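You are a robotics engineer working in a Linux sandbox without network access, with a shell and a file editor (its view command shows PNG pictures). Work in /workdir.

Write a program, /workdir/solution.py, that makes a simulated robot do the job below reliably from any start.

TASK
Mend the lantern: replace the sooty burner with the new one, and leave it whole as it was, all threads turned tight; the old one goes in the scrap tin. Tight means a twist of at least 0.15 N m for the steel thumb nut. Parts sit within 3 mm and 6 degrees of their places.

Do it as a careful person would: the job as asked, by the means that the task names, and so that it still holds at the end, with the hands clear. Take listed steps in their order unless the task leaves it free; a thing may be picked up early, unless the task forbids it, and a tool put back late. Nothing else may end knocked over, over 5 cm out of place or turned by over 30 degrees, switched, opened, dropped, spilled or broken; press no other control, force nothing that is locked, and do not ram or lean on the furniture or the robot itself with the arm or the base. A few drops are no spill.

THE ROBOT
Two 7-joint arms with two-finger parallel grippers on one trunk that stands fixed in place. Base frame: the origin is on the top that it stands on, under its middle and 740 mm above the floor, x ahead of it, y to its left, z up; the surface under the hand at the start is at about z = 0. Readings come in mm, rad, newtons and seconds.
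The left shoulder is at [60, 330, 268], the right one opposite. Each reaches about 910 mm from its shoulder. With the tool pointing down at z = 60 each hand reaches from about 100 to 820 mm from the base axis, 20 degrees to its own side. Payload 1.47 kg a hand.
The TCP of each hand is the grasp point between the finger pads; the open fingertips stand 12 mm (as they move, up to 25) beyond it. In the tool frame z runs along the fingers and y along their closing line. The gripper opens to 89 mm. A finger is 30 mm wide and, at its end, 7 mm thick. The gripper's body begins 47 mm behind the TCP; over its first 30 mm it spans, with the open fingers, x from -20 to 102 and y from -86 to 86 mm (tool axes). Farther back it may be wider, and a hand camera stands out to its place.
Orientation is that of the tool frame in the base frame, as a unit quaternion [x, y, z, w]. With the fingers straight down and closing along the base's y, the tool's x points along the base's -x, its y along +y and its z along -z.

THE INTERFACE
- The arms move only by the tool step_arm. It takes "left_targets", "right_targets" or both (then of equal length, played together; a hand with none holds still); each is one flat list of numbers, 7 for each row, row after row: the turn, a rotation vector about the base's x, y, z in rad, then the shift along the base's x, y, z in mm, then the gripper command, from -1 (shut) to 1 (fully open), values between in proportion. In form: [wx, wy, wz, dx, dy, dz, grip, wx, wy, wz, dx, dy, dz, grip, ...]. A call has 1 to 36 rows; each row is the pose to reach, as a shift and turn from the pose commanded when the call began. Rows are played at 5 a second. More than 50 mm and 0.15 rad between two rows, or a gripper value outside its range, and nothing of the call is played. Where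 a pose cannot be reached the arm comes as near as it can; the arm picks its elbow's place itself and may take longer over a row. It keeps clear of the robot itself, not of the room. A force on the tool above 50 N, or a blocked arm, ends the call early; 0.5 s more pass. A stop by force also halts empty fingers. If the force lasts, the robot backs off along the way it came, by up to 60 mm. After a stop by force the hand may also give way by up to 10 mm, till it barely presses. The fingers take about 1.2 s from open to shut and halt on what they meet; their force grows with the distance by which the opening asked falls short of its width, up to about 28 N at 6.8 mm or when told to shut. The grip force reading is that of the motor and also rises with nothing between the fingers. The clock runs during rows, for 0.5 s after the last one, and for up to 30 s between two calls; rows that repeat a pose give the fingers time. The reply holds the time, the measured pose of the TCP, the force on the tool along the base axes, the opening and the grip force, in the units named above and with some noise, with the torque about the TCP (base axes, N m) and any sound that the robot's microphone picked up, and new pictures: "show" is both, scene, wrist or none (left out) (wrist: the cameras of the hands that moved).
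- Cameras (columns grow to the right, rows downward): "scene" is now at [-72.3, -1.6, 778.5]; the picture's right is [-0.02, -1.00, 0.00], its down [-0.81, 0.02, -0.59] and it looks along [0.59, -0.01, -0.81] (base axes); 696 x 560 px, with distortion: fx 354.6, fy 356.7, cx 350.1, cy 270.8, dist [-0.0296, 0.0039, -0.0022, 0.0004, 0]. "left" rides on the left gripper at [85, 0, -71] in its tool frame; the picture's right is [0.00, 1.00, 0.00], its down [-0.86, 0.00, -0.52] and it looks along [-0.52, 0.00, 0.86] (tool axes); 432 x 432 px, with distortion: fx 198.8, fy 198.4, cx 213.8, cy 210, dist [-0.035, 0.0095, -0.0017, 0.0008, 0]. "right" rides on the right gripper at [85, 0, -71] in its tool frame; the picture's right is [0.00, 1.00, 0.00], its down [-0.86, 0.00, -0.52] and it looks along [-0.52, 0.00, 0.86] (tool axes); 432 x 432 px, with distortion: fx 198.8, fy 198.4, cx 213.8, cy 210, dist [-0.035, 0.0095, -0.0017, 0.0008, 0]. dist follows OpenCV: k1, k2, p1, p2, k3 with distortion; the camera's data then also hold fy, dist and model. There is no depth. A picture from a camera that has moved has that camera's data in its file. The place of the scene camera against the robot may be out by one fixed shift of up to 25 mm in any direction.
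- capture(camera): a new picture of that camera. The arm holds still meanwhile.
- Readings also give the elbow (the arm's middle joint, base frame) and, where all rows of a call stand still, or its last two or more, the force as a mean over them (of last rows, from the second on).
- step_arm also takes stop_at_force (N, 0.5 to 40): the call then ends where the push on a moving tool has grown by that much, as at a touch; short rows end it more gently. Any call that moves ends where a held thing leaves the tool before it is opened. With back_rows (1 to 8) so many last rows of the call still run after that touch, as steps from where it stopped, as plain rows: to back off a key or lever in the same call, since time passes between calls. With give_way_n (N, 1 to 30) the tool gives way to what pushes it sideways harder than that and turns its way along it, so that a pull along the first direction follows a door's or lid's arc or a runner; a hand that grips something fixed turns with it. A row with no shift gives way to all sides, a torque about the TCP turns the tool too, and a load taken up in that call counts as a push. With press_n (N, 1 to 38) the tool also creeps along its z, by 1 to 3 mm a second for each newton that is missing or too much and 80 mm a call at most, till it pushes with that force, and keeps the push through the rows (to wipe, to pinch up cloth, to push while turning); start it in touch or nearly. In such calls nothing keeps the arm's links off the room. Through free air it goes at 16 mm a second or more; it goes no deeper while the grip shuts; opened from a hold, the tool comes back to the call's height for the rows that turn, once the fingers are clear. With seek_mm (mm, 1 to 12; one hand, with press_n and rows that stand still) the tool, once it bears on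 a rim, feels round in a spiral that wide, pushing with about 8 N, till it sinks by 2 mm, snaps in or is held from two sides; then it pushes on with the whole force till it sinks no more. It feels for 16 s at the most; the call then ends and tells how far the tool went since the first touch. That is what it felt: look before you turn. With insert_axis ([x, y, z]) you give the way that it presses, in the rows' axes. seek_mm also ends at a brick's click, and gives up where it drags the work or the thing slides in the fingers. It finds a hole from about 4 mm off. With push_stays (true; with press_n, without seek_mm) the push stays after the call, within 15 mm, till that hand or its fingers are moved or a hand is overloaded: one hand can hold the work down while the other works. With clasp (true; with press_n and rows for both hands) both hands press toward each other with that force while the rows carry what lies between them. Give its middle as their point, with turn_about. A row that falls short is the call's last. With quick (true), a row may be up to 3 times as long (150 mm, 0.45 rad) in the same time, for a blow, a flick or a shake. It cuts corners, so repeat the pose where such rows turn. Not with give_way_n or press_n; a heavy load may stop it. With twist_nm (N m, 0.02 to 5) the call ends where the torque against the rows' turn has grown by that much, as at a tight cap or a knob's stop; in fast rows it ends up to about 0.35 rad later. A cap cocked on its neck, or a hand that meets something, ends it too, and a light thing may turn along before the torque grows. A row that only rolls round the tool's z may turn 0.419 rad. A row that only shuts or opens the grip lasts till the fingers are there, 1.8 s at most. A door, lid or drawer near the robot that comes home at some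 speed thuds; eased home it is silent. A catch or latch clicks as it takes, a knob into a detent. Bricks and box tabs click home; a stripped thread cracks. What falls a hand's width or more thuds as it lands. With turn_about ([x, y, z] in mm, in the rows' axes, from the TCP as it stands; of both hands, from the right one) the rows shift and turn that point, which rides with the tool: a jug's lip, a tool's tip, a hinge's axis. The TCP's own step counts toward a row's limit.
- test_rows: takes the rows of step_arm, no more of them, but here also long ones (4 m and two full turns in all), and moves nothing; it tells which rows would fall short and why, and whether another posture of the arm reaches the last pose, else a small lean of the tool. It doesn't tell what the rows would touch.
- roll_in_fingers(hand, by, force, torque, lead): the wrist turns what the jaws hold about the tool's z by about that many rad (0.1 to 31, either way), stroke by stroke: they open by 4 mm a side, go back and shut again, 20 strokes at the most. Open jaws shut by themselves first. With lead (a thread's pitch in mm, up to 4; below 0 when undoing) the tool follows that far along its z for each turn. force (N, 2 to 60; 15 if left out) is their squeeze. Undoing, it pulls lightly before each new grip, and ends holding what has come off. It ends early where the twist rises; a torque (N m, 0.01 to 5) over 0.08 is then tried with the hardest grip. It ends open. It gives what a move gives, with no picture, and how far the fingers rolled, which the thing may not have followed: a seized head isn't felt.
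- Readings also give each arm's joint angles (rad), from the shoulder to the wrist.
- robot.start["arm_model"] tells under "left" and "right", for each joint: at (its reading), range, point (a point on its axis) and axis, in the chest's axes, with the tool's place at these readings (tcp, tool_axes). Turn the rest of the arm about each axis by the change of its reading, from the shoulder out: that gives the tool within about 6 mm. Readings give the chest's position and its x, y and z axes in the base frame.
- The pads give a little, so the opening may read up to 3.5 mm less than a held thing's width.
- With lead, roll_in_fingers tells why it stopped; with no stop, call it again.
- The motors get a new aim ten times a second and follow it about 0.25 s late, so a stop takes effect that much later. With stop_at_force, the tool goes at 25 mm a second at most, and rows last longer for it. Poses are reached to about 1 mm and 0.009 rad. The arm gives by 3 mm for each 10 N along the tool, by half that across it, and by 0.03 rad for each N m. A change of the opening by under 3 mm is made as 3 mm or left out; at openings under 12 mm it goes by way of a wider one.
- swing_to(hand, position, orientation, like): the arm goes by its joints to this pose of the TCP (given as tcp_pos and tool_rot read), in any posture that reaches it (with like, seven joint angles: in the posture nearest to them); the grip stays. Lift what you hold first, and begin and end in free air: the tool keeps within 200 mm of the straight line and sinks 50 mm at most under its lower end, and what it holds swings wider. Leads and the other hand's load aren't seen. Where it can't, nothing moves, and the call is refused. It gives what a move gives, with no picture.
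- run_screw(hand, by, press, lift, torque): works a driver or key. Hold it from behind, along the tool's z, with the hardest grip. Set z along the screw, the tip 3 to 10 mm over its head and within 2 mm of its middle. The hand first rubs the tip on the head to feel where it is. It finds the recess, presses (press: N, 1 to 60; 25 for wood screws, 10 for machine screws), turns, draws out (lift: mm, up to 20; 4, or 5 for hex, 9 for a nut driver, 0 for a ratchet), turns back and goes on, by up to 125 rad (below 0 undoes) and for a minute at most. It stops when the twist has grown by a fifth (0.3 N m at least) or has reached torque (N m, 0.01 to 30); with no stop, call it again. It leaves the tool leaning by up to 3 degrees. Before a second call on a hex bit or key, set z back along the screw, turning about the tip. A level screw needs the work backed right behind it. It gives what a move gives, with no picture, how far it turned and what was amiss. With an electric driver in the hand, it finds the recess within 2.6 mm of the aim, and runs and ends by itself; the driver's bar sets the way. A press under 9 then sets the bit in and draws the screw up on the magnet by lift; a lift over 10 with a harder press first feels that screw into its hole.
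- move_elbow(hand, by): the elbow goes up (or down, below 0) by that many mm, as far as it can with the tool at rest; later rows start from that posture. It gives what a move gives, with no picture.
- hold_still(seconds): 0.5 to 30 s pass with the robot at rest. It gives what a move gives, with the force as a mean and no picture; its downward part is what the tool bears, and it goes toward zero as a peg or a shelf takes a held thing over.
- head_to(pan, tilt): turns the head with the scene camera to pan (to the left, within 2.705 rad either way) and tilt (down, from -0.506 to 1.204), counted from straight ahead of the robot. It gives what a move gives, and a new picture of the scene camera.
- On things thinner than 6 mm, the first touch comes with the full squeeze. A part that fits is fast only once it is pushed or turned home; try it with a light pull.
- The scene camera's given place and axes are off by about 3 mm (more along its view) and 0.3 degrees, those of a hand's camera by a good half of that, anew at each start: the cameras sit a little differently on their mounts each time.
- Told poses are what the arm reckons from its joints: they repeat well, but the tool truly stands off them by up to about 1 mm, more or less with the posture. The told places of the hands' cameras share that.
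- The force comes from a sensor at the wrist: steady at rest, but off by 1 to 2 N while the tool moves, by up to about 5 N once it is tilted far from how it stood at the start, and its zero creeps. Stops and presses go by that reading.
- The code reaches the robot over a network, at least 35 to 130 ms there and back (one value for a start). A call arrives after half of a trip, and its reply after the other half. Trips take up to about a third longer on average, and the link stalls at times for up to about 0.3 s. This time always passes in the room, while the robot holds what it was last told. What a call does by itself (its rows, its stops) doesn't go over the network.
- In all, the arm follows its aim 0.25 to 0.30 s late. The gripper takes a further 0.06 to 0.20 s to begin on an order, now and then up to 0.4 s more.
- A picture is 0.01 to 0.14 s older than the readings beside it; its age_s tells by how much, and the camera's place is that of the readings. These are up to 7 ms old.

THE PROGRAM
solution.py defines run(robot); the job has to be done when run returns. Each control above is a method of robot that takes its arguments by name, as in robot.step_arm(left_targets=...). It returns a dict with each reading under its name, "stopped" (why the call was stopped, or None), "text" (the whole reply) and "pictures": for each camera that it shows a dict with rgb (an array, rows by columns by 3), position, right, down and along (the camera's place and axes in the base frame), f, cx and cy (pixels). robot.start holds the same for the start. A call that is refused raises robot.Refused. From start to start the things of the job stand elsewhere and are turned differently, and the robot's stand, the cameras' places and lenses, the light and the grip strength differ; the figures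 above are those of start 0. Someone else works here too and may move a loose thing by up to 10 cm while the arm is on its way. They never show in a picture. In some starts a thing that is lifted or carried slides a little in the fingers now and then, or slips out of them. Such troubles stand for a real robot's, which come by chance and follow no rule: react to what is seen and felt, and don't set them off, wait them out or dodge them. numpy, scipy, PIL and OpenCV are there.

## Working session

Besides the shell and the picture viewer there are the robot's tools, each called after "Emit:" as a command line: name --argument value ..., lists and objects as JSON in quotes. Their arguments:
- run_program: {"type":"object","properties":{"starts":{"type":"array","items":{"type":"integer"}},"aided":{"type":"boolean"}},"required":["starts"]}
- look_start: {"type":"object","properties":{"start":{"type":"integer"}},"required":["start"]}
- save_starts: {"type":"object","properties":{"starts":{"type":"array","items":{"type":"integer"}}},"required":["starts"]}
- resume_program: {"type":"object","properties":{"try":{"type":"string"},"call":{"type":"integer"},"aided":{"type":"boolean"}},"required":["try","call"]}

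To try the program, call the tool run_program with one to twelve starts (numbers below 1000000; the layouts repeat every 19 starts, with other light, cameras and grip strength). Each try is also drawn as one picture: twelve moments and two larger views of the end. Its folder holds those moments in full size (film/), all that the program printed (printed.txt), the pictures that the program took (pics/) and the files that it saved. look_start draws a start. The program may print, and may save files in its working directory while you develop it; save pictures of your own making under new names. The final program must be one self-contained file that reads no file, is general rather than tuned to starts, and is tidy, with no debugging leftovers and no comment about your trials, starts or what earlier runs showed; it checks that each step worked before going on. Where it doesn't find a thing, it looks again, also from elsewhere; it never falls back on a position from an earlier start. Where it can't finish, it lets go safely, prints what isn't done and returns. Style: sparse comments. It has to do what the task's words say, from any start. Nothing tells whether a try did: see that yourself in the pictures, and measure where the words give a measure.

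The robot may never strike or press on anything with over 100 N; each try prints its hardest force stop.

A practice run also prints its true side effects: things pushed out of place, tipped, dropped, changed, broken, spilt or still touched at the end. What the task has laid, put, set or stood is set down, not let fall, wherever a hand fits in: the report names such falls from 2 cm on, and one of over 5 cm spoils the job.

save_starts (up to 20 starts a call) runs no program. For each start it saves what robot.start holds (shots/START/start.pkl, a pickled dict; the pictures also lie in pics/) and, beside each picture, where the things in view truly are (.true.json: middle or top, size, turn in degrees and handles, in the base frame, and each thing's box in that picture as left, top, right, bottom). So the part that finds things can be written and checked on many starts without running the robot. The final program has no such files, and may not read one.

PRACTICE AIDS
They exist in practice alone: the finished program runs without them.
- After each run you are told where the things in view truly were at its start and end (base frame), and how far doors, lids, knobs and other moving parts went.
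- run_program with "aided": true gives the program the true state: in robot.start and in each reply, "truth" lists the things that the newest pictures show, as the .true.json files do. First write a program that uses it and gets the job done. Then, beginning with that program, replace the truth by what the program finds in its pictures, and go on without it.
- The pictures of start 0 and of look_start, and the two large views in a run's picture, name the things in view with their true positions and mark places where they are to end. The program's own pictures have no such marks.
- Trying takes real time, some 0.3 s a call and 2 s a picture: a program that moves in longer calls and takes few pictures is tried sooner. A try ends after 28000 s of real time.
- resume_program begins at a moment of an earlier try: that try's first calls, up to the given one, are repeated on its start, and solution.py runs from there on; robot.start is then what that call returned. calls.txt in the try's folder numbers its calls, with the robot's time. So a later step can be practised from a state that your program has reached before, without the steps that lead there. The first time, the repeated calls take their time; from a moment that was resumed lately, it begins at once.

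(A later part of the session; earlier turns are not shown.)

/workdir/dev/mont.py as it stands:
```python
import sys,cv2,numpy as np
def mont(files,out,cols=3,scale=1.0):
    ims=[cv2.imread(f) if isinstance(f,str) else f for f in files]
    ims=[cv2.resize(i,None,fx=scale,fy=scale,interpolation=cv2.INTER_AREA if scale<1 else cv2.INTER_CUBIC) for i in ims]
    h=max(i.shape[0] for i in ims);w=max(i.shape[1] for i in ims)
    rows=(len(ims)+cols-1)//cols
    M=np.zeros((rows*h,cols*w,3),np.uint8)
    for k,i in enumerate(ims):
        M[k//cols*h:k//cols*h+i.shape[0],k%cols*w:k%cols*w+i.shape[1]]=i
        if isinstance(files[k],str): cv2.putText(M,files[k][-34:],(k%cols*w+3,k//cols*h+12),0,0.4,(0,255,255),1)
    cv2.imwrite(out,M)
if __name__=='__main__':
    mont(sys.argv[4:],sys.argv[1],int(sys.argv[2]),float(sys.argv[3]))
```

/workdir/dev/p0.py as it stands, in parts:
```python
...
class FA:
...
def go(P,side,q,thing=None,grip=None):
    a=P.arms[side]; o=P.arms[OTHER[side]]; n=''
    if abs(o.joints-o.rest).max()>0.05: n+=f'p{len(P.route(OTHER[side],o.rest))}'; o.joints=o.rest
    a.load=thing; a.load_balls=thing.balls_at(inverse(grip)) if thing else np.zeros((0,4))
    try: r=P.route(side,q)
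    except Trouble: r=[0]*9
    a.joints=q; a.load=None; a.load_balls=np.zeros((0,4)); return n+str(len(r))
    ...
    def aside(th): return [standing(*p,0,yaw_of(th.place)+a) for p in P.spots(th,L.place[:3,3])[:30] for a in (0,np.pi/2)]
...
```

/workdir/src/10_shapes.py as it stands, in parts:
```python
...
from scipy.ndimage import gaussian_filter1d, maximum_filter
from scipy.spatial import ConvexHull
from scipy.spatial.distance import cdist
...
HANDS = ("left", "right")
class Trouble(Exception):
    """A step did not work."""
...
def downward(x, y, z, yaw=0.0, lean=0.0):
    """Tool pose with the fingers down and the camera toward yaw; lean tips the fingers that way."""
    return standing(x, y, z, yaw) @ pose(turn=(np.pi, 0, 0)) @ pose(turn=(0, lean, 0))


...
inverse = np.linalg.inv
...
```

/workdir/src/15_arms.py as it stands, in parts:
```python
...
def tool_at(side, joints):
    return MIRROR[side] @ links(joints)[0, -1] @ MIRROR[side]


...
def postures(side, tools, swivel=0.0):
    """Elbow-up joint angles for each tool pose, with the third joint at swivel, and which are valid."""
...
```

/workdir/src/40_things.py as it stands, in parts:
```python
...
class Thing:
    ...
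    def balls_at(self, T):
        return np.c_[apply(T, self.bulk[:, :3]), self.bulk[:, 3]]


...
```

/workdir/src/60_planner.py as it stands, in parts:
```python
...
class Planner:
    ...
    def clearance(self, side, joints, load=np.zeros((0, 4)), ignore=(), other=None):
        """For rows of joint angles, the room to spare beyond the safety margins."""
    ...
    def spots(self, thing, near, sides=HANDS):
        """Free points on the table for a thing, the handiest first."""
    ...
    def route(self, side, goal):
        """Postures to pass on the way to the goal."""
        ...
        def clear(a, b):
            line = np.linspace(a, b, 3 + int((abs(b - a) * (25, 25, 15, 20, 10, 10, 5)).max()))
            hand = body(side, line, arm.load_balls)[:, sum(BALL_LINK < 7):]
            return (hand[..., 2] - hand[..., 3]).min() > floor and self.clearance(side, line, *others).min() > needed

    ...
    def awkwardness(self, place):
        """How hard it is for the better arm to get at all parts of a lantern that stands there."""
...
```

```bash
cd /workdir && cat src/40_things.py src/50_hands.py src/60_planner.py
```

```text
# ---------------------------------------------------------------- the things of the job

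@dataclass(eq=False)
class Thing:
    name: str
    shape: list
    bulk: np.ndarray            # balls that enclose it
    colour: str
    radius: float
    grips: tuple = ()           # tool poses in its own frame
    width: float = 0.0          # between the pads
    opening: float = 0.0        # of the fingers on their way to it
    seat: np.ndarray = None     # its pose on the lantern's base
    depth: float = 0.0          # how far it sinks into its seat
    play: float = 0.0           # how far off it may be and still go in
    yaws: tuple = (0, 90)       # angles in degrees from the line of the posts at which the hand fits there
    round: bool = False
    seated: bool = False
    place: np.ndarray = None

    def balls_at(self, T):
        return np.c_[apply(T, self.bulk[:, :3]), self.bulk[:, 3]]


def from_above(height, degrees):
    return tuple(downward(0, 0, height, angle * DEG) for angle in degrees)


def lantern_base():
    bulk = balls(*[((*(38 * c), 16), (*(38 * c), 16), 30) for c in circle(8)],
                 *[((x, 0, 45), (x, 0, 160), 12) for x in (POST, -POST)])
    by_the_cap = [backed(downward(0, 0, 180, yaw * DEG, lean * DEG), 14)
                  for yaw in range(15, 360, 30) for lean in (0, 13, -13, 24, -24)]
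    return Thing("lantern", BASE, bulk, "blue", 66, by_the_cap, 51.5, 61)


def nut(name, x):
    return Thing(name, NUT, balls(((0, 0, 8), (0, 0, 8), 14)), "grey", 12, from_above(30, range(0, 360, 45)),
                 22.5, 32, standing(x, 0, 156), depth=5.2, play=0.8, round=True, seated=True)


def hood():
    bulk = balls(((0, 0, 18), (0, 0, 26), 33), ((0, 0, 56), (0, 0, 56), 13), ((-54, 0, 10), (54, 0, 10), 12))
    return Thing("hood", HOOD + HOLES, bulk, "blue", 32, from_above(72, (0, 180)),
                 4, 20, standing(0, 0, 144), depth=16.7, play=1.1, yaws=(0, 10), seated=True)


def globe():
    bulk = balls(((0, 0, 28), (0, 0, 45), 39), ((0, 0, 82), (0, 0, 82), 31))
    return Thing("globe", GLOBE, bulk, "glass", 38, from_above(106, range(0, 360, 30)),
                 50.2, 64, standing(0, 0, 50), depth=6.7, play=1.8, yaws=(0, 40), round=True, seated=True)


def burner(name, shape, colour, seated):
    bulk = balls(((0, 0, 16), (0, 0, 16), 31), ((0, -36, 12), (0, -36, 12), 9))
    grips = from_above(49, (0, 35, 70, 110, 145, 180, 215, 250, 290, 325))
    return Thing(name, shape, bulk, colour, 29, grips, 27.7, 38, standing(0, 0, 36),
                 depth=9.7, play=1.1, yaws=(26, 44), seated=seated)


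def scrap_tin():
    return Thing("scrap tin", TIN, balls(*[((-38, y, 10), (38, y, 10), 31) for y in (-28, 28)]), "grey", 52)


# ---------------------------------------------------------------- driving an arm

CAMERA = pose((85.1, 0, -70.3), (-0.426, -0.426, 1.529))
WIDE, SHUT = 89.0, 0.0


class Arm:
    """`aim` is the pose last commanded; `load` is the thing held, and `grip` the tool's pose in its frame."""

    def __init__(self, robot, side):
        self.robot, self.side, self.reply = robot, side, robot.start
        self.mount, self.bias = Mount(1.5, 0.003), np.zeros(3)
        self.load = self.grip = self.retreat = None
        self.opening, self.rest = WIDE, self.joints
        view = View(robot.start["pictures"][side], self.mount)
        self.bias = (view.told @ inverse(CAMERA) - self.tool)[:3, 3]
        self.aim = self.tool

    def reading(self, name):
        return np.array(self.reply[f"{self.side}_{name}"], float)

    @property
    def joints(self):
        return self.reading("joint angles")

    @property
    def width(self):
        return float(self.reading("gripper_width"))

    @property
    def tool(self):
        return pose(self.reading("tcp_pos") + self.bias, Rotation.from_quat(self.reading("tool_rot")).as_rotvec())

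    @property
    def load_balls(self):
        return self.load.balls_at(inverse(self.grip)) if self.load else np.zeros((0, 4))

    def note(self, reply, aim):
        self.reply = reply
        self.aim = self.tool if reply["stopped"] else aim
        if self.load:
            self.load.place = self.tool @ inverse(self.grip)
            if self.width < 1.5 or "left the tool" in (reply["stopped"] or ""):
                thing, self.load = self.load, None
                raise Slipped(thing)

    def play(self, steps, **stop):
        """Go through (pose, opening) rows. Returns False where one of the asked stops ended them."""
        for first in range(0, len(steps), 36):
            rows = [float(value) for T, opening in steps[first:first + 36]
                    for value in (*turn_between(self.aim, T), *(T - self.aim)[:3, 3], 2 * opening / WIDE - 1)]
            goal, self.opening = steps[first:first + 36][-1]
            self.note(self.robot.step_arm(**{f"{self.side}_targets": rows}, **stop), goal)
            if self.reply["stopped"] and not stop:
                raise Trouble(self.reply["stopped"])
            if self.reply["stopped"]:
                return False
            if gap(self.tool, goal) > 6:
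                self.aim = self.tool
                raise Trouble(f"the {self.side} arm fell short")
        return True

    def glide(self, goal, step=20.0, turn=0.12, rest=0, **stop):
        count = int(np.ceil(max(gap(self.aim, goal) / step, norm(turn_between(self.aim, goal)) / turn, 1)))
        line = [between(self.aim, goal, min(k + 1, count) / count) for k in range(count + rest)]
        return self.play([(T, self.opening) for T in line], **stop)

    def set_opening(self, opening):
        if opening != self.opening:
            self.play([(self.aim, opening)])

    def swing(self, joints):
        goal = tool_at(self.side, joints)
        self.note(self.robot.swing_to(hand=self.side, position=goal[:3, 3].tolist(), like=joints.tolist(),
                                      orientation=Rotation.from_matrix(goal[:3, :3]).as_quat().tolist()), goal)
        if self.reply["stopped"]:
            raise Trouble(self.reply["stopped"])

    def feel(self, seconds=0.6):
        """The upward force and the twist about the upright on the tool at rest."""
        self.note(self.robot.hold_still(seconds=seconds), self.aim)
        return self.reading("contact_force")[2], self.reading("torque")[2]


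# ---------------------------------------------------------------- planning

STROKE = 90 * DEG


@dataclass
class Way:
    """How a hand gets at a thing: it is empty at poses[0], holds it at poses[1], and is clear with it at poses[-1]."""
    side: str
    poses: np.ndarray
    joints: np.ndarray
    cost: float


class Planner:
    def __init__(self, arms, things):
        self.arms, self.things, self.lantern = arms, things, things[0]
        self.room = None

    def assembly(self):
        return [thing for thing in self.things if thing.seated or thing is self.lantern]

    def clearance(self, side, joints, load=np.zeros((0, 4)), ignore=(), other=None):
        """For rows of joint angles, the room to spare beyond the safety margins."""
        own = body(side, joints, load)
        link = np.append(BALL_LINK, np.full(len(load), 8))
        moving = own[:, link > 1]
        centres, radii = moving[..., :3], moving[..., 3]

        def from_balls(rows, margin):
            apart = cdist(centres.reshape(-1, 3), rows[:, :3]) - rows[:, 3]
            return apart.min(1, initial=1e3).reshape(radii.shape) - margin

        things = [thing.balls_at(thing.place) for thing in self.things
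                  if thing.place is not None and thing not in ignore]
        other = body(OTHER[side], self.arms[OTHER[side]].rest if other is None else other)[0]
        over = np.maximum(centres[..., 2] - Room.CLUTTER_HEIGHT, 0)
        spare = np.min([from_balls(np.vstack([TRUNK, other]), 14),
                        from_balls(np.vstack([np.zeros((0, 4)), *things]), 5),
                        Room.inside(centres, self.room.walls).min(-1, initial=1e3) - 48,
                        np.hypot(on_grid(self.room.free, centres), over) - 12,
                        np.where(link[link > 1] < 7, centres[..., 2] - 15, 1e3)], 0) - radii
        hand, root = own[:, link > 4, None], own[:, None, link < 3]
        folded = norm(hand[..., :3] - root[..., :3]) - hand[..., 3] - root[..., 3] - 12
        return np.minimum(spare.min(1), folded.min((1, 2)))

    def follow(self, side, paths, ignore=(), loads=None):
        """The best Way along each path of tool poses, or None; `loads` must be clear at the paths' ends."""
        paths = np.array(paths)
        best = [None] * len(paths)
        for swivel in (0.0, 0.45, -0.45) if len(paths) else ():
            joints, valid = postures(side, paths, swivel)
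            joints = joints.reshape(len(paths), -1, 7)
            usable = np.flatnonzero(valid.reshape(len(paths), -1).all(1) & (np.ptp(joints, axis=1).max(1) < 2.6))
            if not len(usable):
                continue
            spares = self.clearance(side, joints[usable].reshape(-1, 7), ignore=ignore).reshape(len(usable), -1)
            for k, spare in zip(usable, spares.min(1)):
                slack = np.minimum(joints[k] - LOWEST, HIGHEST - joints[k]).min()
                cost = max(40 - spare, 0) + 60 * max(0.35 - slack, 0) + 30 * abs(swivel) + 2 * abs(joints[k, 0, 6])
                if spare < 0 or best[k] and best[k].cost < cost:
                    continue
                if loads is None or self.clearance(side, joints[k, -1], *loads[k])[0] > 0:
                    best[k] = Way(side, paths[k], joints[k], cost)
        return best

    def ways(self, side, thing, place, seated, grips):
        """For each grip that has one, the best Way to take the thing from that place or put it there."""
        base, paths, owners = self.lantern.place, [], []
        for k, grip in enumerate(grips):
            tool = place @ grip
            height, angle = tool[2, 3] - base[2, 3], wrap(2 * (yaw_of(tool) - yaw_of(base))) / 2
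            if not seated:
                lift = 68 - thing.balls_at(place)[:, 2].min() + thing.bulk[:, 2].min()
                options = [[backed(tool, 48), tool, raised(tool, lift / 2), raised(tool, lift)]]
            elif thing.shape is NUT:
                high = raised(tool, 256 - height)
                options = [[spun(high, -STROKE / 2), tool, spun(tool, -STROKE), high]]
                options *= int(abs(angle - STROKE / 2) < 0.1)
            elif not thing.yaws[0] * DEG <= abs(angle) + 1e-6 <= thing.yaws[1] * DEG:
                options = []
            elif thing.shape is GLOBE:
                lifted = raised(tool, 46)
                options = [[raised(tool, 56), tool, lifted, out]
                           for out in (pose(95 * base[:3, 1]) @ lifted, pose(-95 * base[:3, 1]) @ lifted,
                                       raised(tool, 140))]
            else:
                high = raised(tool, grip[2, 3] + 196 - height)
                options = [[high, tool, between(tool, high, 0.5), high]]
            paths += options
            owners += [k] * len(options)
        ignore = [thing, *self.assembly()] if seated else [thing]
        ignore += [other for other in self.things if other.shape is TIN and gap(other.place, place) < 50]
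        loads = [(thing.balls_at(inverse(grips[k])), [thing]) for k in owners]
        found = {}
        for k, way in zip(owners, self.follow(side, paths, ignore, loads)):
            if way:
                way.cost += 0.4 * (way.poses[-1] - way.poses[1])[2, 3]
                found[k] = way if k not in found or way.cost < found[k].cost else found[k]
        return found

    def effort(self, way, end=0):
        arm = self.arms[way.side]
        resting = abs(arm.joints - arm.rest).max() < 0.1
        return 3 * abs(way.joints[end] - arm.joints).max() + 15 * resting

    def transfer(self, thing, start, seated, goals, into_seat):
        """The best (pick, put, goal) for moving a thing from start to one of the goals, earlier ones preferred."""
        picks = {side: self.ways(side, thing, start, seated, thing.grips) for side in HANDS}
        plans = []
        for rank, goal in enumerate(goals):
            if plans and rank > plans[0][0] + 5:
                break
            for side, options in picks.items():
                takes = list(options.values())
                puts = self.ways(side, thing, goal, into_seat, [thing.grips[k] for k in options])
                for k, put in puts.items():
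                    swing = abs(put.joints[-1] - takes[k].joints[-1]).max()
                    plans.append((rank, takes[k].cost + put.cost + self.effort(takes[k]) + 4 * swing + 3 * rank,
                                  (takes[k], put, goal)))
        return min(plans, key=lambda plan: plan[1])[2] if plans else None

    def spots(self, thing, near, sides=HANDS):
        """Free points on the table for a thing, the handiest first."""
        points = GRID[::7, ::7].reshape(-1, 2)
        size = (norm(thing.bulk[:, :2]) + thing.bulk[:, 3]).max()
        edge = on_grid(self.room.margin, points) - size
        spare = np.minimum(on_grid(self.room.free, points), norm(points) - 110)
        for foot in FOOT.values():
            spare = np.minimum(spare, norm(points - foot) - 110)
        for other in self.things:
            if other is not thing and not other.seated:
                bulk = other.balls_at(other.place)
                spare = np.minimum(spare, (cdist(points, bulk[:, :2]) - bulk[:, 3]).min(1))
        strain = np.array([np.maximum(abs(norm(points - FOOT[side]) - 460) - 160, 0) for side in sides]).min(0)
        cost = (norm(points - near[:2]) + 4 * np.maximum(85 + size - spare, 0) + 2 * np.maximum(170 - edge, 0)
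                + 3 * strain)
        free = (spare > size + 25) & (edge > 50) & (strain < 90)
        return points[free][np.argsort(cost[free])]

    def route(self, side, goal):
        """Postures to pass on the way to the goal."""
        arm = self.arms[side]
        start, others = arm.joints, (arm.load_balls, [arm.load], self.arms[OTHER[side]].joints)
        ends = np.array([start, goal])
        needed = min(self.clearance(side, ends, *others).min() - 2, 8)
        floor = min(np.subtract(*body(side, ends, arm.load_balls)[:, sum(BALL_LINK < 7):, 2:].T).min() - 12, 45)

        def clear(a, b):
            line = np.linspace(a, b, 3 + int((abs(b - a) * (25, 25, 15, 20, 10, 10, 5)).max()))
            hand = body(side, line, arm.load_balls)[:, sum(BALL_LINK < 7):]
            return (hand[..., 2] - hand[..., 3]).min() > floor and self.clearance(side, line, *others).min() > needed

        if clear(start, goal):
            return [goal]
        tools = [tool_at(side, joints) for joints in (start, (start + goal) / 2, goal)]
        low, vias = max(tools[0][2, 3], tools[2][2, 3]), []
        for tool, joints in product(tools, ends):
            out = tool[:2, 3] - FOOT[side]
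            lattice = [downward(*(FOOT[side] + out * reach / norm(out)), height, np.arctan2(out[1], out[0]))
                       for reach in (norm(out), 230, 400, 560) for height in (low, low + 50, low + 130, 400, 480)]
            options, valid = postures(side, lattice, joints[2])
            options[:, 6] = joints[6]
            vias += list(options[valid & (self.clearance(side, options, *others) > needed)])
        vias = np.reshape(vias, (-1, 7))
        firsts, lasts = ([k for k, via in enumerate(vias) if clear(end, via)] for end in ends)

        def length(pair):
            steps = np.diff([start, *vias[list(pair)], goal], axis=0)
            return norm(steps * (1, 1.5, 0.5, 1.5, 0.3, 0.3, 0.3)).sum() + 0.15 * (pair[0] != pair[1])

        for a, b in sorted(product(firsts, lasts), key=length)[:400]:
            if a == b or clear(vias[a], vias[b]):
                return [*vias[list(dict.fromkeys((a, b)))], goal]
        raise Trouble(f"no free way for the {side} arm")

    def resting_posture(self, side):
        """A posture in which the arm is clear of the room and out of the other arm's way."""
        tools = [downward(*(FOOT[side] + reach * out), 390, np.arctan2(out[1], out[0]))
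                 for reach in (240, 320) for out in circle(36)]
        joints, valid = postures(side, tools)
        busy = [thing.place[:2, 3] for thing in self.things if thing.place is not None] + [(300, 0)]
        own = body(side, joints)[:, BALL_LINK > 1]
        apart = np.min([norm(own[..., :2] - point) - own[..., 3] for point in busy], (0, 2))
        spare = self.clearance(side, joints, other=self.arms[OTHER[side]].joints)
        score = np.minimum(apart, 260) + 3 * np.minimum(spare, 25) - 1e3 * (spare < 0) - 25 * abs(joints[:, 0] + 0.5)
        return joints[np.argmax(score - 1e4 * ~valid)]

    def viewpoints(self, point, height):
        """Ways to poses from which a hand's camera sees the point, the handiest first."""
        tools = [[downward(*(point[:2] - back * out), height, np.arctan2(out[1], out[0]))]
                 for back in (30, 100) for out in circle(12)]
        ways = [way for side in HANDS for way in self.follow(side, tools) if way]
        return sorted(ways, key=lambda way: way.cost + self.effort(way))

    def set_lantern(self, place):
        self.lantern.place = place
        for part in self.assembly()[1:]:
            part.place = place @ part.seat

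    def awkwardness(self, place):
        """How hard it is for the better arm to get at all parts of a lantern that stands there."""
        here, costs = self.lantern.place, []
        self.set_lantern(place)
        for side in HANDS:
            worst = 0.0
            for part in self.assembly()[1:]:
                if worst < np.inf:
                    ways = self.ways(side, part, part.place, True, part.grips).values()
                    worst = max(worst, min([way.cost - 0.4 * (way.poses[-1] - way.poses[1])[2, 3] for way in ways],
                                           default=np.inf))
            costs.append(worst)
        self.set_lantern(here)
        return min(costs)

    def haul(self, goal):
        """The best Way to carry the whole lantern in a straight line to the goal, or None."""
        start, whole = self.lantern.place, self.assembly()
        line = np.linspace(start[:2, 3], goal[:2, 3], 12)
        fixed = np.min([on_grid(self.room.free, line), norm(line) - 60, norm(line - (45, 0)) - 30,
                        norm(line - (-80, 0)) - 30, *[norm(line - foot) - 65 for foot in FOOT.values()]], 0)
        low = np.vstack([thing.balls_at(thing.place) for thing in self.things if thing not in whole])
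        loose = (cdist(line, low[:, :2]) - low[:, 3]).min(1)
        if fixed.min() < min(fixed[[0, -1]].min() - 2, 85) or loose[-1] < 72:
            return None
        lift = 14 if loose.min() > min(loose[[0, -1]].min() - 2, 82) else 58
        paths = [[backed(start @ grip, 62), start @ grip,
                  *[raised(between(start, goal, share), lift) @ grip for share in (0, 0.5, 1)],
                  goal @ grip, backed(goal @ grip, 62)] for grip in self.lantern.grips]
        ways = [way for side in HANDS for way in self.follow(side, paths, whole) if way]
        for way in ways:
            way.cost += lift + 0.6 * (np.pi - tilt_of(way.poses[1])) / DEG
        return min(ways, key=lambda way: way.cost + self.effort(way), default=None)

    def workplace(self):
        """Where the lantern is best worked on, if not where it stands."""
        here = self.lantern.place
        best, best_cost = None, self.awkwardness(here)
        if best_cost < 42:
            return None
        found = 0
        for point in self.spots(self.lantern, here[:3, 3])[:60]:
            goal = standing(*point, here[2, 3], yaw_of(here))
            cost = self.awkwardness(goal)
            way = cost < best_cost and self.haul(goal)
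            if way:
                found += 1
                cost += 0.3 * way.cost + 0.03 * gap(here, goal)
                best, best_cost = (goal, cost) if cost < best_cost else (best, best_cost)
            if found > 7:
                break
        return best
```

```bash
cd /workdir && cat dev/lib.py dev/p0.py dev/base.py
```

```text
import glob,sys,pickle,json,time
sys.path.insert(0,'/workdir/dev')
exec(compile(''.join(open(f).read() for f in sorted(glob.glob('/workdir/src/*.py'))),'ALL','exec'))
from mont import mont
np.set_printoptions(suppress=True,precision=2,linewidth=160)
def load(run): return pickle.load(open(f'/workdir/runs/{run}/shots.pkl','rb'))
_CT=pose((85.1,0,-70.3),(-0.426,-0.426,1.529))
def mkview(s,mount,w=None):
    v=View(s,mount); v.tool=v.told@inverse(_CT)
    if w is not None: v.screens=[(fingers(w),v.tool)]
    return v
def truth(s,name,k=0):
    t=[t for t in s['truth'] if name in t['name']][k]; y=t['yaw']*DEG; c=np.array(t['centre'])
    if 'burner' in t['name']: c[:2]+=6*np.array([-np.sin(y),np.cos(y)])
    return standing(c[0],c[1],t['foot_top_z'][0],y)
def overlay(shape,T,v,size=480,pad=12,text='',res=True):
    o=Outline(shape,T,v); px=v.project(apply(T,o.points))
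    if len(px)==0: px=v.project(T[None,:3,3]); res=False
    c=(px.min(0)+px.max(0))/2; half=(px.max(0)-px.min(0)).max()/2+pad; k=size/2/half
    M=np.array([[k,0,size/2-k*c[0]],[0,k,size/2-k*c[1]]])
    im=cv2.warpAffine(((v.rgb[...,::-1]/255)**0.75*255).astype(np.uint8),M,(size,size),flags=cv2.INTER_CUBIC)
    if res:
        off,cl=o.offsets(T,1.5)
        for p,f,q in zip(px,off,cl):
            cv2.circle(im,tuple(np.round(M@[*p,1]).astype(int)),1,(0,255,0) if abs(f)<1.2 and q>0.5 else (0,0,255),-1)
    cv2.putText(im,text,(3,13),0,0.45,(0,255,255)); return im
def fmt(T): return f'({T[0,3]:.1f} {T[1,3]:.1f} {T[2,3]:.1f} y{yaw_of(T)/DEG:.1f} t{tilt_of(T)/DEG:.1f})'
def survey(i):
    d=load(f'0{23 if i<10 else 24}_start{i}'); s=d['start']; V=[]
    Q={h:np.array(s[h+'_joint angles']) for h in HANDS}; B={h:body(h,Q[h])[0] for h in HANDS}; m=Mount(12,0.005)
    for r in d['head']:
        v=View(r['pictures']['scene'],m); v.blank(np.vstack([B['left'],B['right'],TRUNK[:-3]])); V.append(v)
    for h in HANDS:
        v=mkview(s['pictures'][h],Mount(1.5,0.003),89); v.blank(np.vstack([B[h][BALL_LINK<6],B[OTHER[h]],TRUNK])); V.append(v)
    tr={t['name']:t for r in d['head']+[s] for t in r['truth']}
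    return V,Q,tr
from lib import *
class FA:
    load=None; load_balls=np.zeros((0,4))
def setup(i):
    V,Q,tr=survey(i)
    L=lantern_base(); n0,n1=nut('n0',52),nut('n1',-52); H,Gl=hood(),globe(); old=burner('old',SOOTY,'soot',True); new=burner('new',BURNER,'brass',False); tin=scrap_tin()
    arms={h:FA() for h in HANDS}
    for h in HANDS: arms[h].joints=arms[h].rest=Q[h]
    P=Planner(arms,[L,n0,n1,H,Gl,old,new,tin]); s={'truth':list(tr.values())}
    P.set_lantern(truth(s,'base')); new.place=truth(s,'new'); tin.place=standing(*tr['lan scrap']['top'][:2],0,tr['lan scrap']['yaw']*DEG)
    for v in V: v.screens+=[([turned(None,(r,0),(r,h))],t.place) for t,r,h in ((L,85,220),(new,50,50),(tin,85,35))]
    P.room=Room(V); return P
def go(P,side,q,thing=None,grip=None):
    a=P.arms[side]; o=P.arms[OTHER[side]]; n=''
    if abs(o.joints-o.rest).max()>0.05: n+=f'p{len(P.route(OTHER[side],o.rest))}'; o.joints=o.rest
    a.load=thing; a.load_balls=thing.balls_at(inverse(grip)) if thing else np.zeros((0,4))
    try: r=P.route(side,q)
    except Trouble: r=[0]*9
    a.joints=q; a.load=None; a.load_balls=np.zeros((0,4)); return n+str(len(r))
def do(P,th,plan,seated):
    pick,put,goal=plan; a=go(P,pick.side,pick.joints[0]); P.arms[pick.side].joints=pick.joints[-1]; th.seated=False
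    a+=go(P,put.side,put.joints[-1],th,inverse(goal)@put.poses[1]); P.arms[put.side].joints=put.joints[0]; th.place=goal; th.seated=seated
    print(f'{th.name[:3]}:{pick.side[0]}{a}',end=' ')
def sim(i):
    t=time.time(); P=setup(i); L,n0,n1,H,Gl,old,new,tin=P.things
    print(i,len(P.room.walls),end=' ')
    for h in HANDS:
        q=P.resting_posture(h); print(f'{q[0]/DEG:.0f}/{P.clearance(h,q)[0]:.0f}/{len(P.route(h,q))}',end=' '); P.arms[h].rest=P.arms[h].joints=q
    print(f'awk {P.awkwardness(L.place):.0f}',end=' '); w=P.workplace()
    if w is not None: way=P.haul(w); print('->',w[:2,3],way.side[0],round(way.cost),round(P.awkwardness(w)),end=' '); P.set_lantern(w)
    def aside(th): return [standing(*p,0,yaw_of(th.place)+a) for p in P.spots(th,L.place[:3,3])[:30] for a in (0,np.pi/2)]
    for th in (n0,n1,H,Gl):
        plan=P.transfer(th,th.place,True,aside(th),False)
        if not plan: print('FAIL',th.name); return
        do(P,th,plan,False)
    for th,goals,seat in ((old,[tin.place@standing(0,0,4,a) for a in np.arange(8)*np.pi/4],False),(new,[L.place@new.seat],True),(Gl,[L.place@Gl.seat],True),(H,[L.place@H.seat],True),*[(n,[spun(L.place@n.seat,a) for a in np.arange(8)*np.pi/4],True) for n in (n1,n0)]):
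        plan=P.transfer(th,th.place,th.seated,goals,seat)
        if not plan:
            for g in aside(th):
                a=P.transfer(th,th.place,th.seated,[g],False); plan=a and P.transfer(th,g,False,goals,seat)
                if plan: do(P,th,a,False); break
        if not plan: print('FAIL',th.name); return
        do(P,th,plan,seat)
    print(f'{time.time()-t:.0f}s')
if __name__=='__main__':
    for i in map(int,sys.argv[1:] or range(19)): sim(i)
import numpy as np, cv2, pickle, time, os
from scipy.spatial.transform import Rotation as Rot

CAM_POS=np.array([85.,0,-71]); 
CAM_R=np.array([[0,1,0],[-0.856,0,-0.517],[-0.517,0,0.856]]).T  # columns right, down, along in tool

def down(yaw):
    # yaw: direction of the tool's x in the base frame
    c,s=np.cos(yaw),np.sin(yaw)
    return np.array([[c,s,0],[s,-c,0],[0,0,-1.]])

def look_pose(cam, target, up=None):
    cam=np.array(cam,float); a=np.array(target,float)-cam; a/=np.linalg.norm(a)
    d=-np.array(up,float); d-=a*(d@a); d/=np.linalg.norm(d)
    r=np.cross(d,a)
    Rc=np.array([r,d,a]).T
    R=Rc@CAM_R.T
    R=Rot.from_matrix(R).as_matrix()
    return cam-R@CAM_POS,R

class Bot:
    def __init__(s,robot):
        s.r=robot; s.last=robot.start; s.n=0
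        s.p={h:np.array(s.last[h+'_tcp_pos'],float) for h in ('left','right')}
        s.R={h:Rot.from_quat(s.last[h+'_tool_rot']).as_matrix() for h in ('left','right')}
        s.g={h:1.0 for h in ('left','right')}
        s.shots=[]
    def meas(s,h):
        return np.array(s.last[h+'_tcp_pos'],float),Rot.from_quat(s.last[h+'_tool_rot']).as_matrix()
    def sync(s,h):
        s.p[h],s.R[h]=s.meas(h)
    def show(s,h,tag=''):
        l=s.last
        R=s.meas(h)[1]
        print(f"[{tag}] t={l['t']} p={l[h+'_tcp_pos']} yaw={np.degrees(np.arctan2(R[1,0],R[0,0])):.1f} F={l[h+'_contact_force']} T={l[h+'_torque']} w={l[h+'_gripper_width']} gf={l[h+'_gripper_force']} q={l[h+'_joint angles']} stop={l['stopped']}")
    def extra(s):
        for ln in s.last['text'].split('\n'):
            if not ln.startswith(('left_','right_','chest','head pan','t:')): print('   >>',ln)
    def move(s,h,p=None,R=None,g=None,v=45.,w=0.14,hold=0,**kw):
        p=s.p[h] if p is None else np.array(p,float); R=s.R[h] if R is None else R
        if g is not None: s.g[h]=g
        while True:
            d=p-s.p[h]; rv=Rot.from_matrix(R@s.R[h].T).as_rotvec()
            n=max(1,int(np.ceil(np.linalg.norm(d)/v)),int(np.ceil(np.linalg.norm(rv)/w)))
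            m=min(n,36-hold)
            fr=[(i+1)/n for i in range(m)]
            fr+=[fr[-1]]*hold
            rows=[x for f in fr for x in [*(rv*f),*(d*f),s.g[h]]]
            s.last=s.r.step_arm(**{h+'_targets':[float(x) for x in rows]},**kw)
            if s.last['stopped']:
                s.sync(h); break
            s.p[h]=s.p[h]+d*fr[-1]; s.R[h]=Rot.from_rotvec(rv*fr[-1]).as_matrix()@s.R[h]
            if m==n: break
        return s.last
    def swing(s,h,p,R,like=None):
        kw={} if like is None else {'like':[float(x) for x in like]}
        s.last=s.r.swing_to(hand=h,position=[float(x) for x in p],orientation=[float(x) for x in Rot.from_matrix(R).as_quat()],**kw)
        s.p[h]=np.array(p,float); s.R[h]=R
    def snap(s,cam,tag):
        r=s.r.capture(camera=cam)
        pic=dict(r['pictures'][cam]); pic['tag']=tag; pic['truth']=r.get('truth'); pic['read']={k:v for k,v in r.items() if k not in('pictures','truth','text')}
        s.shots.append(pic)
        return r
    def dump(s):
        pickle.dump(s.shots,open('shots.pkl','wb'))
def gcmd(w): return float(np.clip(w/89*2-1,-1,1))
def tr(r,names=('base','nut','hood','globe','burner')):
    for t in r.get('truth') or []:
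        if any(n in t['name'] for n in names): print('     T',t['name'],t.get('centre'),t['yaw'],t.get('tilt'),t.get('foot_top_z'))
def brief(b,h,tag=''):
    l=b.last; R=b.meas(h)[1]
    print(f"[{tag}] t={l['t']} p={l[h+'_tcp_pos']} yaw={np.degrees(np.arctan2(R[1,0],R[0,0])):.1f} F={l[h+'_contact_force']} T={l[h+'_torque']} w={l[h+'_gripper_width']} gf={l[h+'_gripper_force']}",l['stopped'] or '')
    for ln in l['text'].split('\n'):
        if not ln.startswith(('left_','right_','chest','head pan','t:')) and 'joints allow' not in ln and 'so far' not in ln: print('   >>',ln)
import builtins
_log=open('log.txt','w')
def print(*a):
    builtins.print(*a,file=_log,flush=True)
def rows(b,h,steps,**kw):
    # steps: absolute (p, R, g)
    out=[]
    for p,R,g in steps:
        out+=[*Rot.from_matrix(R@b.R[h].T).as_rotvec(),*(np.array(p)-b.p[h]),g]
    b.last=b.r.step_arm(**{h+'_targets':[float(x) for x in out]},**kw)
    b.p[h],b.R[h],b.g[h]=np.array(steps[-1][0],float),steps[-1][1],steps[-1][2]
    if b.last['stopped']: b.sync(h)
    return b.last
def find(r,name):
    return [t for t in r['truth'] if name in t['name']]
```

View /workdir/start0/pics/000_scene.png

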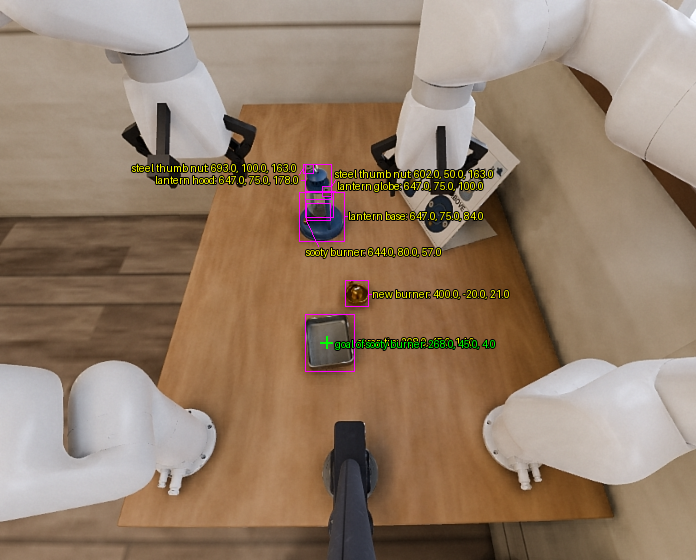

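```bash
cd /workdir && ls runs && cat dev/e16.py dev/e17.py dev/e19.py dev/e20.py | head -220
```

```text
002_start0
003_start1
004_start1
005_start17
006_start17
007_start14
007_start16
007_start17
008_start17
008_start36
009_start14
009_start17
010_start17
011_start17
012_start17
013_start17
014_start33
014_start35
014_start36
014_start52
014_start54
014_start55
014_start71
014_start73
015_start17
016_start17
017_start17
018_start17
019_start17
020_start17
021_start17
021_start36
021_start55
022_start112
022_start17
022_start36
022_start55
022_start74
022_start93
023_start0
023_start1
023_start2
023_start3
023_start4
023_start5
023_start6
023_start7
023_start8
023_start9
024_start10
024_start11
024_start12
024_start13
024_start14
024_start15
024_start16
024_start17
024_start18
def sb(b,h,tag):
    l=b.last
    print(tag,l['t'],l[h+'_tcp_pos'],'cmd',np.round(b.p[h],1),l[h+'_contact_force'],l[h+'_gripper_width'],(l['stopped'] or '')[:110])
    for ln in l['text'].split('\n'):
        if not ln.startswith(('left_','right_','chest','head pan','t:','stopped')) and 'joints allow' not in ln and 'so far' not in ln: print('   >>',ln)
def run(robot):
    b=Bot(robot); h='right'
    try:
        L=np.array([506.2,-81.5,0])
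        b.move(h,L+[0,0,250],down(0),g=gcmd(20))
        b.move(h,[560,-280,250])
        for k in range(3):
            b.move(h,[560,-280,110],g=gcmd(20),hold=1); r=b.snap(h,'hood'); tr(r,('hood',))
            H=find(r,'hood')[0]; P=H['centre'][:2]
            b.move(h,[*P,72],down(np.radians(H['yaw']+180)),hold=1); b.move(h,g=-1); sb(b,h,'ring')
            b.move(h,[*P,82],v=5); sb(b,h,'up')
            b.move(h,[*P,245],v=25); sb(b,h,'up')
            if b.last[h+'_gripper_width']>2: break
        b.move(h,L+[0,0,245],down(0),hold=1); tr(b.snap(h,'hood over'),('hood',))
        b.move(h,L+[0,0,236],hold=1); b.snap(h,'hood over')
        for d in ((0,0),(0,0.8),(0,1.6),(0,-0.8),(0,-1.6),(0.8,0),(1.6,0),(-0.8,0),(-1.6,0)):
            b.move(h,L+[*d,236],hold=2)
            b.move(h,L+[*d,213],v=1.5,stop_at_force=2); sb(b,h,d)
            p=b.p[h].copy(); p[2]=236; 
            b.move(h,p,down(0),v=10)
        tr(b.snap(h,'hood over'),('hood','base','globe'))
        b.move(h,L+[1.2,1.2,236],hold=2)
        b.move(h,L+[1.2,1.2,213],v=1.5,stop_at_force=2); sb(b,h,'final')
        b.move(h,hold=3,press_n=3,seek_mm=3); b.sync(h); sb(b,h,'seek'); print(b.last['stopped'])
        b.move(h,g=gcmd(20)); b.move(h,L+[0,0,250],down(0),hold=1); tr(b.snap(h,'hood on'),('hood','base','globe'))
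        b.move(h,[440,-260,250],g=gcmd(36)); b.move(h,[440.5,-260,70],hold=1)
        b.move(h,[440.5,-260,30],hold=1); b.move(h,g=-1); sb(b,h,'nut')
        b.move(h,[440,-260,215]); N=L+[-52,0.0,0]; b.move(h,N+[0,-40,215]); b.move(h,N+[0,0,215],hold=1); tr(b.snap(h,'nut over'),('nut',))
        b.move(h,N+[0,0,202],hold=1); b.snap(h,'nut over')
        for mode in ('seek','own'):
          for d in ((0,1.5),(1.5,0),(-1.2,-1.2)):
            b.move(h,N+[*d,202],hold=2); sb(b,h,'over')
            b.move(h,N+[*d,186],v=1,stop_at_force=1.5); sb(b,h,d)
            if mode=='seek':
                b.move(h,hold=3,press_n=3,seek_mm=3); b.sync(h); sb(b,h,'seek'); print(b.last['stopped'])
            else:
                a=np.sqrt(np.arange(1,33)/32)*6*np.pi; p=b.p[h].copy()
                st=[(p,b.R[h],-1)]*2+[(p+[t/9*np.cos(t),t/9*np.sin(t),0],b.R[h],-1) for t in a]
                for k in range(0,34,6):
                    rows(b,h,[(np.r_[s[0][:2],b.p[h][2]],s[1],s[2]) for s in st[k:k+6]],press_n=2.5); sb(b,h,'own')
                    if b.last[h+'_tcp_pos'][2]<194.5: break
                b.sync(h)
            tr(b.snap(h,'nut in'),('nut','base'))
            p=b.p[h].copy(); p[2]=202
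            b.move(h,p,down(0),v=2); sb(b,h,'up')
        tr(b.snap(h,'nut over'))
    finally:
        b.dump()
def sb(b,h,tag):
    l=b.last; R=b.meas(h)[1]
    print(tag,l['t'],np.round(l[h+'_tcp_pos']-b.p[h],1),'cmd',np.round(b.p[h],1),'rot',np.round(np.degrees(Rot.from_matrix(R@b.R[h].T).as_rotvec()),2),l.get(h+'_mean force') or l[h+'_contact_force'],l[h+'_torque'],l[h+'_gripper_width'],(l['stopped'] or '')[:110])
    for ln in l['text'].split('\n'):
        if not ln.startswith(('left_','right_','chest','head pan','t:','stopped')) and 'joints allow' not in ln and 'so far' not in ln: print('   >>',ln)
def run(robot):
    b=Bot(robot); h='right'
    try:
        L=np.array([506.2,-81.5,0])
        b.move(h,L+[0,0,250],down(0),g=gcmd(20))
        for k in range(3): b.move(h,hold=2); sb(b,h,'still')
        for k in range(6): b.move(h,b.p[h]+[0.2,0,0],hold=2); sb(b,h,'tiny')
        b.move(h,[560,-280,250]); P=[560.6,-280]
        b.move(h,[*P,72],hold=1); b.move(h,g=-1)
        b.move(h,[*P,82],v=5); b.move(h,[*P,245],v=25); sb(b,h,'up')
        b.move(h,L+[0,0,245],down(0),hold=1); b.move(h,L+[0,0,236],hold=1)
        b.move(h,L+[0,0,213],v=1.5,stop_at_force=2); sb(b,h,'final')
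        b.move(h,g=gcmd(20)); b.move(h,L+[0,0,250],down(0),hold=1); tr(b.snap(h,'hood on'),('hood','base','globe'))
        N=L+[-52,0.3,0]
        for a in (-45,0,45):
            b.move(h,N+[0,0,225],down(np.radians(a)),g=gcmd(34),hold=2); b.snap(h,'stud')
        b.move(h,[440,-260,250],down(0),g=gcmd(36)); b.move(h,[441,-260,70],hold=1)
        b.move(h,[441,-260,30],hold=1); b.move(h,g=-1); sb(b,h,'nut')
        b.move(h,[441,-260,40],v=5);b.move(h,[441,-260,215],v=25);  b.move(h,N+[0,-40,215]); b.move(h,N+[0,0,215],hold=1); tr(b.snap(h,'nut over'),('nut',))
        b.move(h,N+[0,0,199],hold=4); sb(b,h,'free')
        for d in ((0,3),(0,-3),(3,0),(-3,0),(0,2.2),(0,-2.2),(2.2,0),(-2.2,0),(0,1.5),(0,-1.5),(1.5,0),(-1.5,0),(0,.9),(0,-.9),(.9,0),(-.9,0),(0,0)):
            R=down(0); p=b.p[h].copy(); p[2]=199
            rows(b,h,[(p,R,-1)]*2+[(N+[*d,199],R,-1)]*2+[(N+[*d,z],R,-1) for z in (197.5,196.3,195.3,195.3,195.3,195.3)]); sb(b,h,d)
        tr(b.snap(h,'nut in'),('nut','base'))
        b.move(h,N+[0,0,186],v=0.7,stop_at_force=3); sb(b,h,'in')
        z=b.p[h][2]
        if z<194:
            D=lambda a: down(np.radians(a)); op=gcmd(28)
            rows(b,h,[(N+[0,0,z-0.5],D(a),-1) for a in (0,22.5,45,45,45)]); sb(b,h,'back')
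            rows(b,h,[(N+[0,0,z-0.7],D(a),-1) for a in (45,22.5,0,-22.5,-45,-45)],twist_nm=0.1); sb(b,h,'first')
            for k in range(40):
                z=max(z-0.25,186)
                rows(b,h,[(b.p[h],b.R[h],op)]+[(N+[0,0,z],D(a),op) for a in (-22.5,0,22.5,45)]+[(N+[0,0,z],D(45),-1)])
                rows(b,h,[(N+[0,0,z-0.5],D(a),-1) for a in (30,10,-10,-30,-45)],twist_nm=0.1); sb(b,h,k)
                if k%8==0: tr(b.snap(h,'nut in'),('nut',))
                if b.last['stopped']: break
        tr(b.snap(h,'nut over'))
    finally:
        b.dump()
def sb(b,h,tag):
    l=b.last; R=b.meas(h)[1]
    print(tag,l['t'],np.round(l[h+'_tcp_pos']-b.p[h],1),'cmd',np.round(b.p[h],1),'rot',np.round(np.degrees(Rot.from_matrix(R@b.R[h].T).as_rotvec()),2),l.get(h+'_mean force') or l[h+'_contact_force'],l[h+'_torque'],l[h+'_gripper_width'],(l['stopped'] or '')[:110])
    for ln in l['text'].split('\n'):
        if not ln.startswith(('left_','right_','chest','head pan','t:','stopped')) and 'joints allow' not in ln and 'so far' not in ln: print('   >>',ln)

def run(robot):
    b=Bot(robot); h='right'
    def T(tag,n):
        r=b.snap(h,tag); print('   ',[(t['name'][-6:],t['centre'],t['yaw'],t['tilt']) for t in r['truth'] if 'base' in t['name'] or n in t['name']])
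    def pecks(L,R,top,low,ds):
        for d in ds:
            b.move(h,L+[*d,top],R,hold=2)
            b.move(h,L+[*d,low],v=1.2,stop_at_force=2); sb(b,h,d)
            if d!=(0,0):
                p=b.p[h].copy(); p[2]=top; b.move(h,p,R,v=6)
    DS=((0,3.5),(0,-3.5),(3.5,0),(-3.5,0),(0,2.4),(0,-2.4),(2.4,0),(-2.4,0),(0,1.3),(0,-1.3),(1.3,0),(-1.3,0),(0,0))
    try:
        L=np.array([506.2,-81.7,0])
        b.move(h,L+[0,0,200],down(0),g=gcmd(64),hold=2)
        b.move(h,L+[0,0,156],v=10,hold=2); b.move(h,g=-1); sb(b,h,'globe')
        b.move(h,L+[0,0,196],v=5,hold=1); T('globe held','globe')
        b.move(h,L+[0,-130,196],v=25); b.move(h,L+[0,-130,115],v=25,hold=1); T('globe held','globe')
        b.move(h,L+[0,-130,100],v=1.5,stop_at_force=2); sb(b,h,'put'); b.move(h,g=gcmd(64))
        b.move(h,L+[0,-130,160],down(0),hold=1); T('globe table','globe')
        b.move(h,L+[0,-130,220],hold=1); T('globe table','globe')
        for a in (-45,-35,-25,0,25,45,35):
            b.move(h,L+[0,0,200],down(np.radians(a)),g=gcmd(38),hold=2)
            b.move(h,L+[0,0,130],v=20)
            b.move(h,L+[0,0,78],v=2,stop_at_force=2); sb(b,h,a)
            if a!=35: b.move(h,L+[0,0,200],down(np.radians(a)),v=25,hold=1)
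        R=down(np.radians(35))
        b.move(h,L+[0,0,85],R,hold=1); T('at burner','sooty'); b.move(h,g=-1)
        b.move(h,L+[0,0,120],v=4,hold=1); T('burner held','sooty')
        pecks(L,R,98,80,DS); T('burner in','sooty')
        b.move(h,g=gcmd(38)); b.move(h,L+[0,0,220],R,v=25,hold=1)
        b.move(h,L+[0,-130,220],down(0),g=gcmd(64)); b.move(h,L+[0,-130,106],v=20,hold=2); b.move(h,g=-1)
        b.move(h,L+[0,-130,116],v=5); b.move(h,L+[0,-130,196],v=25); b.move(h,L+[0,0,196],v=20,hold=1); T('globe held','globe')
        pecks(L,down(0),168,150,DS); T('globe in','globe')
        b.move(h,g=gcmd(64)); b.move(h,L+[0,0,220],down(0),v=25,hold=1); T('globe in','globe')
    finally:
        b.dump()
def sb(b,h,tag):
    l=b.last; R=b.meas(h)[1]
    print(tag,l['t'],np.round(l[h+'_tcp_pos']-b.p[h],1),'cmd',np.round(b.p[h],1),'rot',np.round(np.degrees(Rot.from_matrix(R@b.R[h].T).as_rotvec()),2),l.get(h+'_mean force') or l[h+'_contact_force'],l[h+'_torque'],l[h+'_gripper_width'],(l['stopped'] or '')[:110])
    for ln in l['text'].split('\n'):
        if not ln.startswith(('left_','right_','chest','head pan','t:','stopped')) and 'joints allow' not in ln and 'so far' not in ln: print('   >>',ln)

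def run(robot):
    b=Bot(robot); h='right'
    def T(tag):
        r=b.snap(h,tag); print('   ',[(t['name'][-6:],t['centre'],t['yaw'],t['tilt']) for t in r['truth'] if 'base' in t['name']]); return r
    try:
        b.move('left',[450,200,400],down(1.6)); b.move('left',[450,300,400],down(0))
        b.move(h,[420,-200,350],down(1.6)); b.move(h,[480,-100,300],down(0))
        for kind,yaw,tilt in (('cap',35,0),('cap',35,25),('cap',90,25),('ring',0,0),('ring',0,25)):
            r=T('look'); t=find(r,'base')[0]; L=np.array(t['centre'])*[1,1,0]
            if kind=='ring': yaw=t['yaw']+180
            R=down(np.radians(yaw))@Rot.from_euler('y',np.radians(tilt)).as_matrix(); z=R[:,2]
            P=L+[0,0,180]-14*z if kind=='cap' else L+[0,0,200]-(17+tilt/5)*z
            op=gcmd(60 if kind=='cap' else 20)
            b.move(h,P-60*z,R,g=op,hold=2); b.move(h,P,v=5,stop_at_force=3); b.move(h,hold=3); sb(b,h,(kind,yaw,tilt))
            b.move(h,g=-1); b.move(h,P+[0,0,8],v=1.5,hold=4); sb(b,h,'up'); T('up')
            b.move(h,P+[-40,0,8],v=8); b.move(h,P+[0,0,8],v=8,hold=4); sb(b,h,'moved'); T('moved')
            b.move(h,P,v=1.5,hold=4); sb(b,h,'down')
            b.move(h,g=op); b.move(h,P-70*z,v=20,hold=1)
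        T('end')
    finally:
        b.dump()
```

```bash
cd /workdir && python - <<'E'
import re
p='src/60_planner.py'; s=open(p).read()
s=s.replace("loads = [(thing.balls_at(inverse(grips[k])), [thing]) for k in owners]",
"loads = [(thing.balls_at(inverse(grips[k])), set(ignore) - {self.lantern}) for k in owners]")
a=s.index("        tools = [tool_at(side, joints) for joints in (start, (start + goal) / 2, goal)]")
b=s.index("    def resting_posture")
s=s[:a]+'''        tools = [tool_at(side, joints) for joints in np.linspace(start, goal, 5)]
        low, nodes = max(tools[0][2, 3], tools[-1][2, 3]), [start, goal]
        for tool, joints in product(tools, ends):
            out = tool[:2, 3] - FOOT[side]
            lattice = [downward(*(FOOT[side] + out * reach / norm(out)), height, np.arctan2(out[1], out[0]))
                       for reach in (norm(out), 190, 240, 400, 560) for height in (low, low + 50, low + 130, 400, 480)]
            options, valid = postures(side, lattice, joints[2])
            options[:, 6] = joints[6]
            nodes += list(options[valid & (self.clearance(side, options, *others) > needed)])
        scaled = np.array(nodes) * (1, 1.5, 0.5, 1.5, 0.3, 0.3, 0.3)
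        lengths = cdist(scaled, scaled) + 0.15
        for end, k in product((0, 1), range(len(nodes))):
            lengths[end, k] = lengths[k, end] = lengths[end, k] * clear(nodes[end], nodes[k])
        for _ in range(600):
            onward, chain = dijkstra(lengths, indices=1, return_predecessors=True)[1], [0]
            while onward[chain[-1]] >= 0:
                chain.append(onward[chain[-1]])
            blocked = [(a, b) for a, b in zip(chain[1:], chain[2:-1]) if not clear(nodes[a], nodes[b])]
            if len(chain) == 1:
                break
            if not blocked:
                return [nodes[k] for k in chain[1:]]
            lengths[blocked[0]] = lengths[blocked[0][::-1]] = 0
        raise Trouble(f"no free way for the {side} arm")

'''+s[b:]
s=s.replace("""        return 3 * abs(way.joints[end] - arm.joints).max() + 15 * resting""","""        return 3 * abs(way.joints[end] - arm.joints).max() + 15 * resting + 60 * (way.side != self.worker)""")
s=s.replace("        self.room = None\n","        self.room = self.worker = None\n")
s=s.replace('''"""How hard it is for the better arm to get at all parts of a lantern that stands there."""''','''"""How hard it is for the better arm to get at all parts of a lantern that stands there, and that arm."""''')
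s=s.replace("costs.append(worst)","costs.append((worst, side))")
s=s.replace("best, best_cost = None, self.awkwardness(here)","best, best_cost = None, self.awkwardness(here)[0]").replace("cost = self.awkwardness(goal)\n","cost = self.awkwardness(goal)[0]\n")
open(p,'w').write(s)
p='src/10_shapes.py'; s=open(p).read()
s=s.replace("from scipy.spatial import ConvexHull","from scipy.sparse.csgraph import dijkstra\nfrom scipy.spatial import ConvexHull")
open(p,'w').write(s)
p='dev/p0.py'; s=open(p).read()
s=s.replace("P.awkwardness(L.place):.0f","P.awkwardness(L.place)[0]:.0f").replace("round(P.awkwardness(w))","round(P.awkwardness(w)[0])")
s=s.replace("    def aside(th)","    P.worker=P.awkwardness(L.place)[1]\n    def aside(th)").replace("P.spots(th,L.place[:3,3])","P.spots(th,L.place[:3,3],[P.worker] if 'bur' not in th.name and th.name not in('old','new') else HANDS)")
s=s.replace("n+=f'p{len(P.route(OTHER[side],o.rest))}'","n+=f'p{rt(P,OTHER[side],o.rest)}'").replace("def go(","def rt(P,side,q):\n    try: return len(P.route(side,q))\n    except Trouble: return 9\ndef go(")
open(p,'w').write(s)
E
(OMP_NUM_THREADS=1 python dev/p0.py 0 1 2 3 4 5 6 7 8 9 > /tmp/a.txt 2>&1 &) ; OMP_NUM_THREADS=1 python dev/p0.py 10 11 12 13 14 15 16 17 18 > /tmp/b.txt 2>&1; sleep 20; cat /tmp/a.txt /tmp/b.txt
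```

```text
10 3 -50/-4/2 10/53/1 awk 2 n0:r12 n1:r21 hoo:r22 glo:r11 old:r12 new:r12 glo:r11 hoo:r12 n1:r21 n0:r22 14s
11 4 20/48/1 -130/50/3 awk 28 n0:r91 n1:r12 hoo:r21 glo:r11 old:r12 new:r99 glo:r11 hoo:r11 n1:r22 n0:r11 15s
12 4 -40/27/2 30/38/1 awk 38 n0:r12 n1:r21 hoo:r22 glo:r23 old:lp132 FAIL new
13 3 30/62/1 Traceback (most recent call last):
  File "/workdir/dev/p0.py", line 50, in <module>
    for i in map(int,sys.argv[1:] or range(19)): sim(i)
                                                 ~~~^^^
  File "/workdir/dev/p0.py", line 31, in sim
    q=P.resting_posture(h); print(f'{q[0]/DEG:.0f}/{P.clearance(h,q)[0]:.0f}/{len(P.route(h,q))}',end=' '); P.arms[h].rest=P.arms[h].joints=q
                                                                                  ~~~~~~~^^^^^
  File "ALL", line 959, in route
lib.Trouble: no free way for the right arm
```

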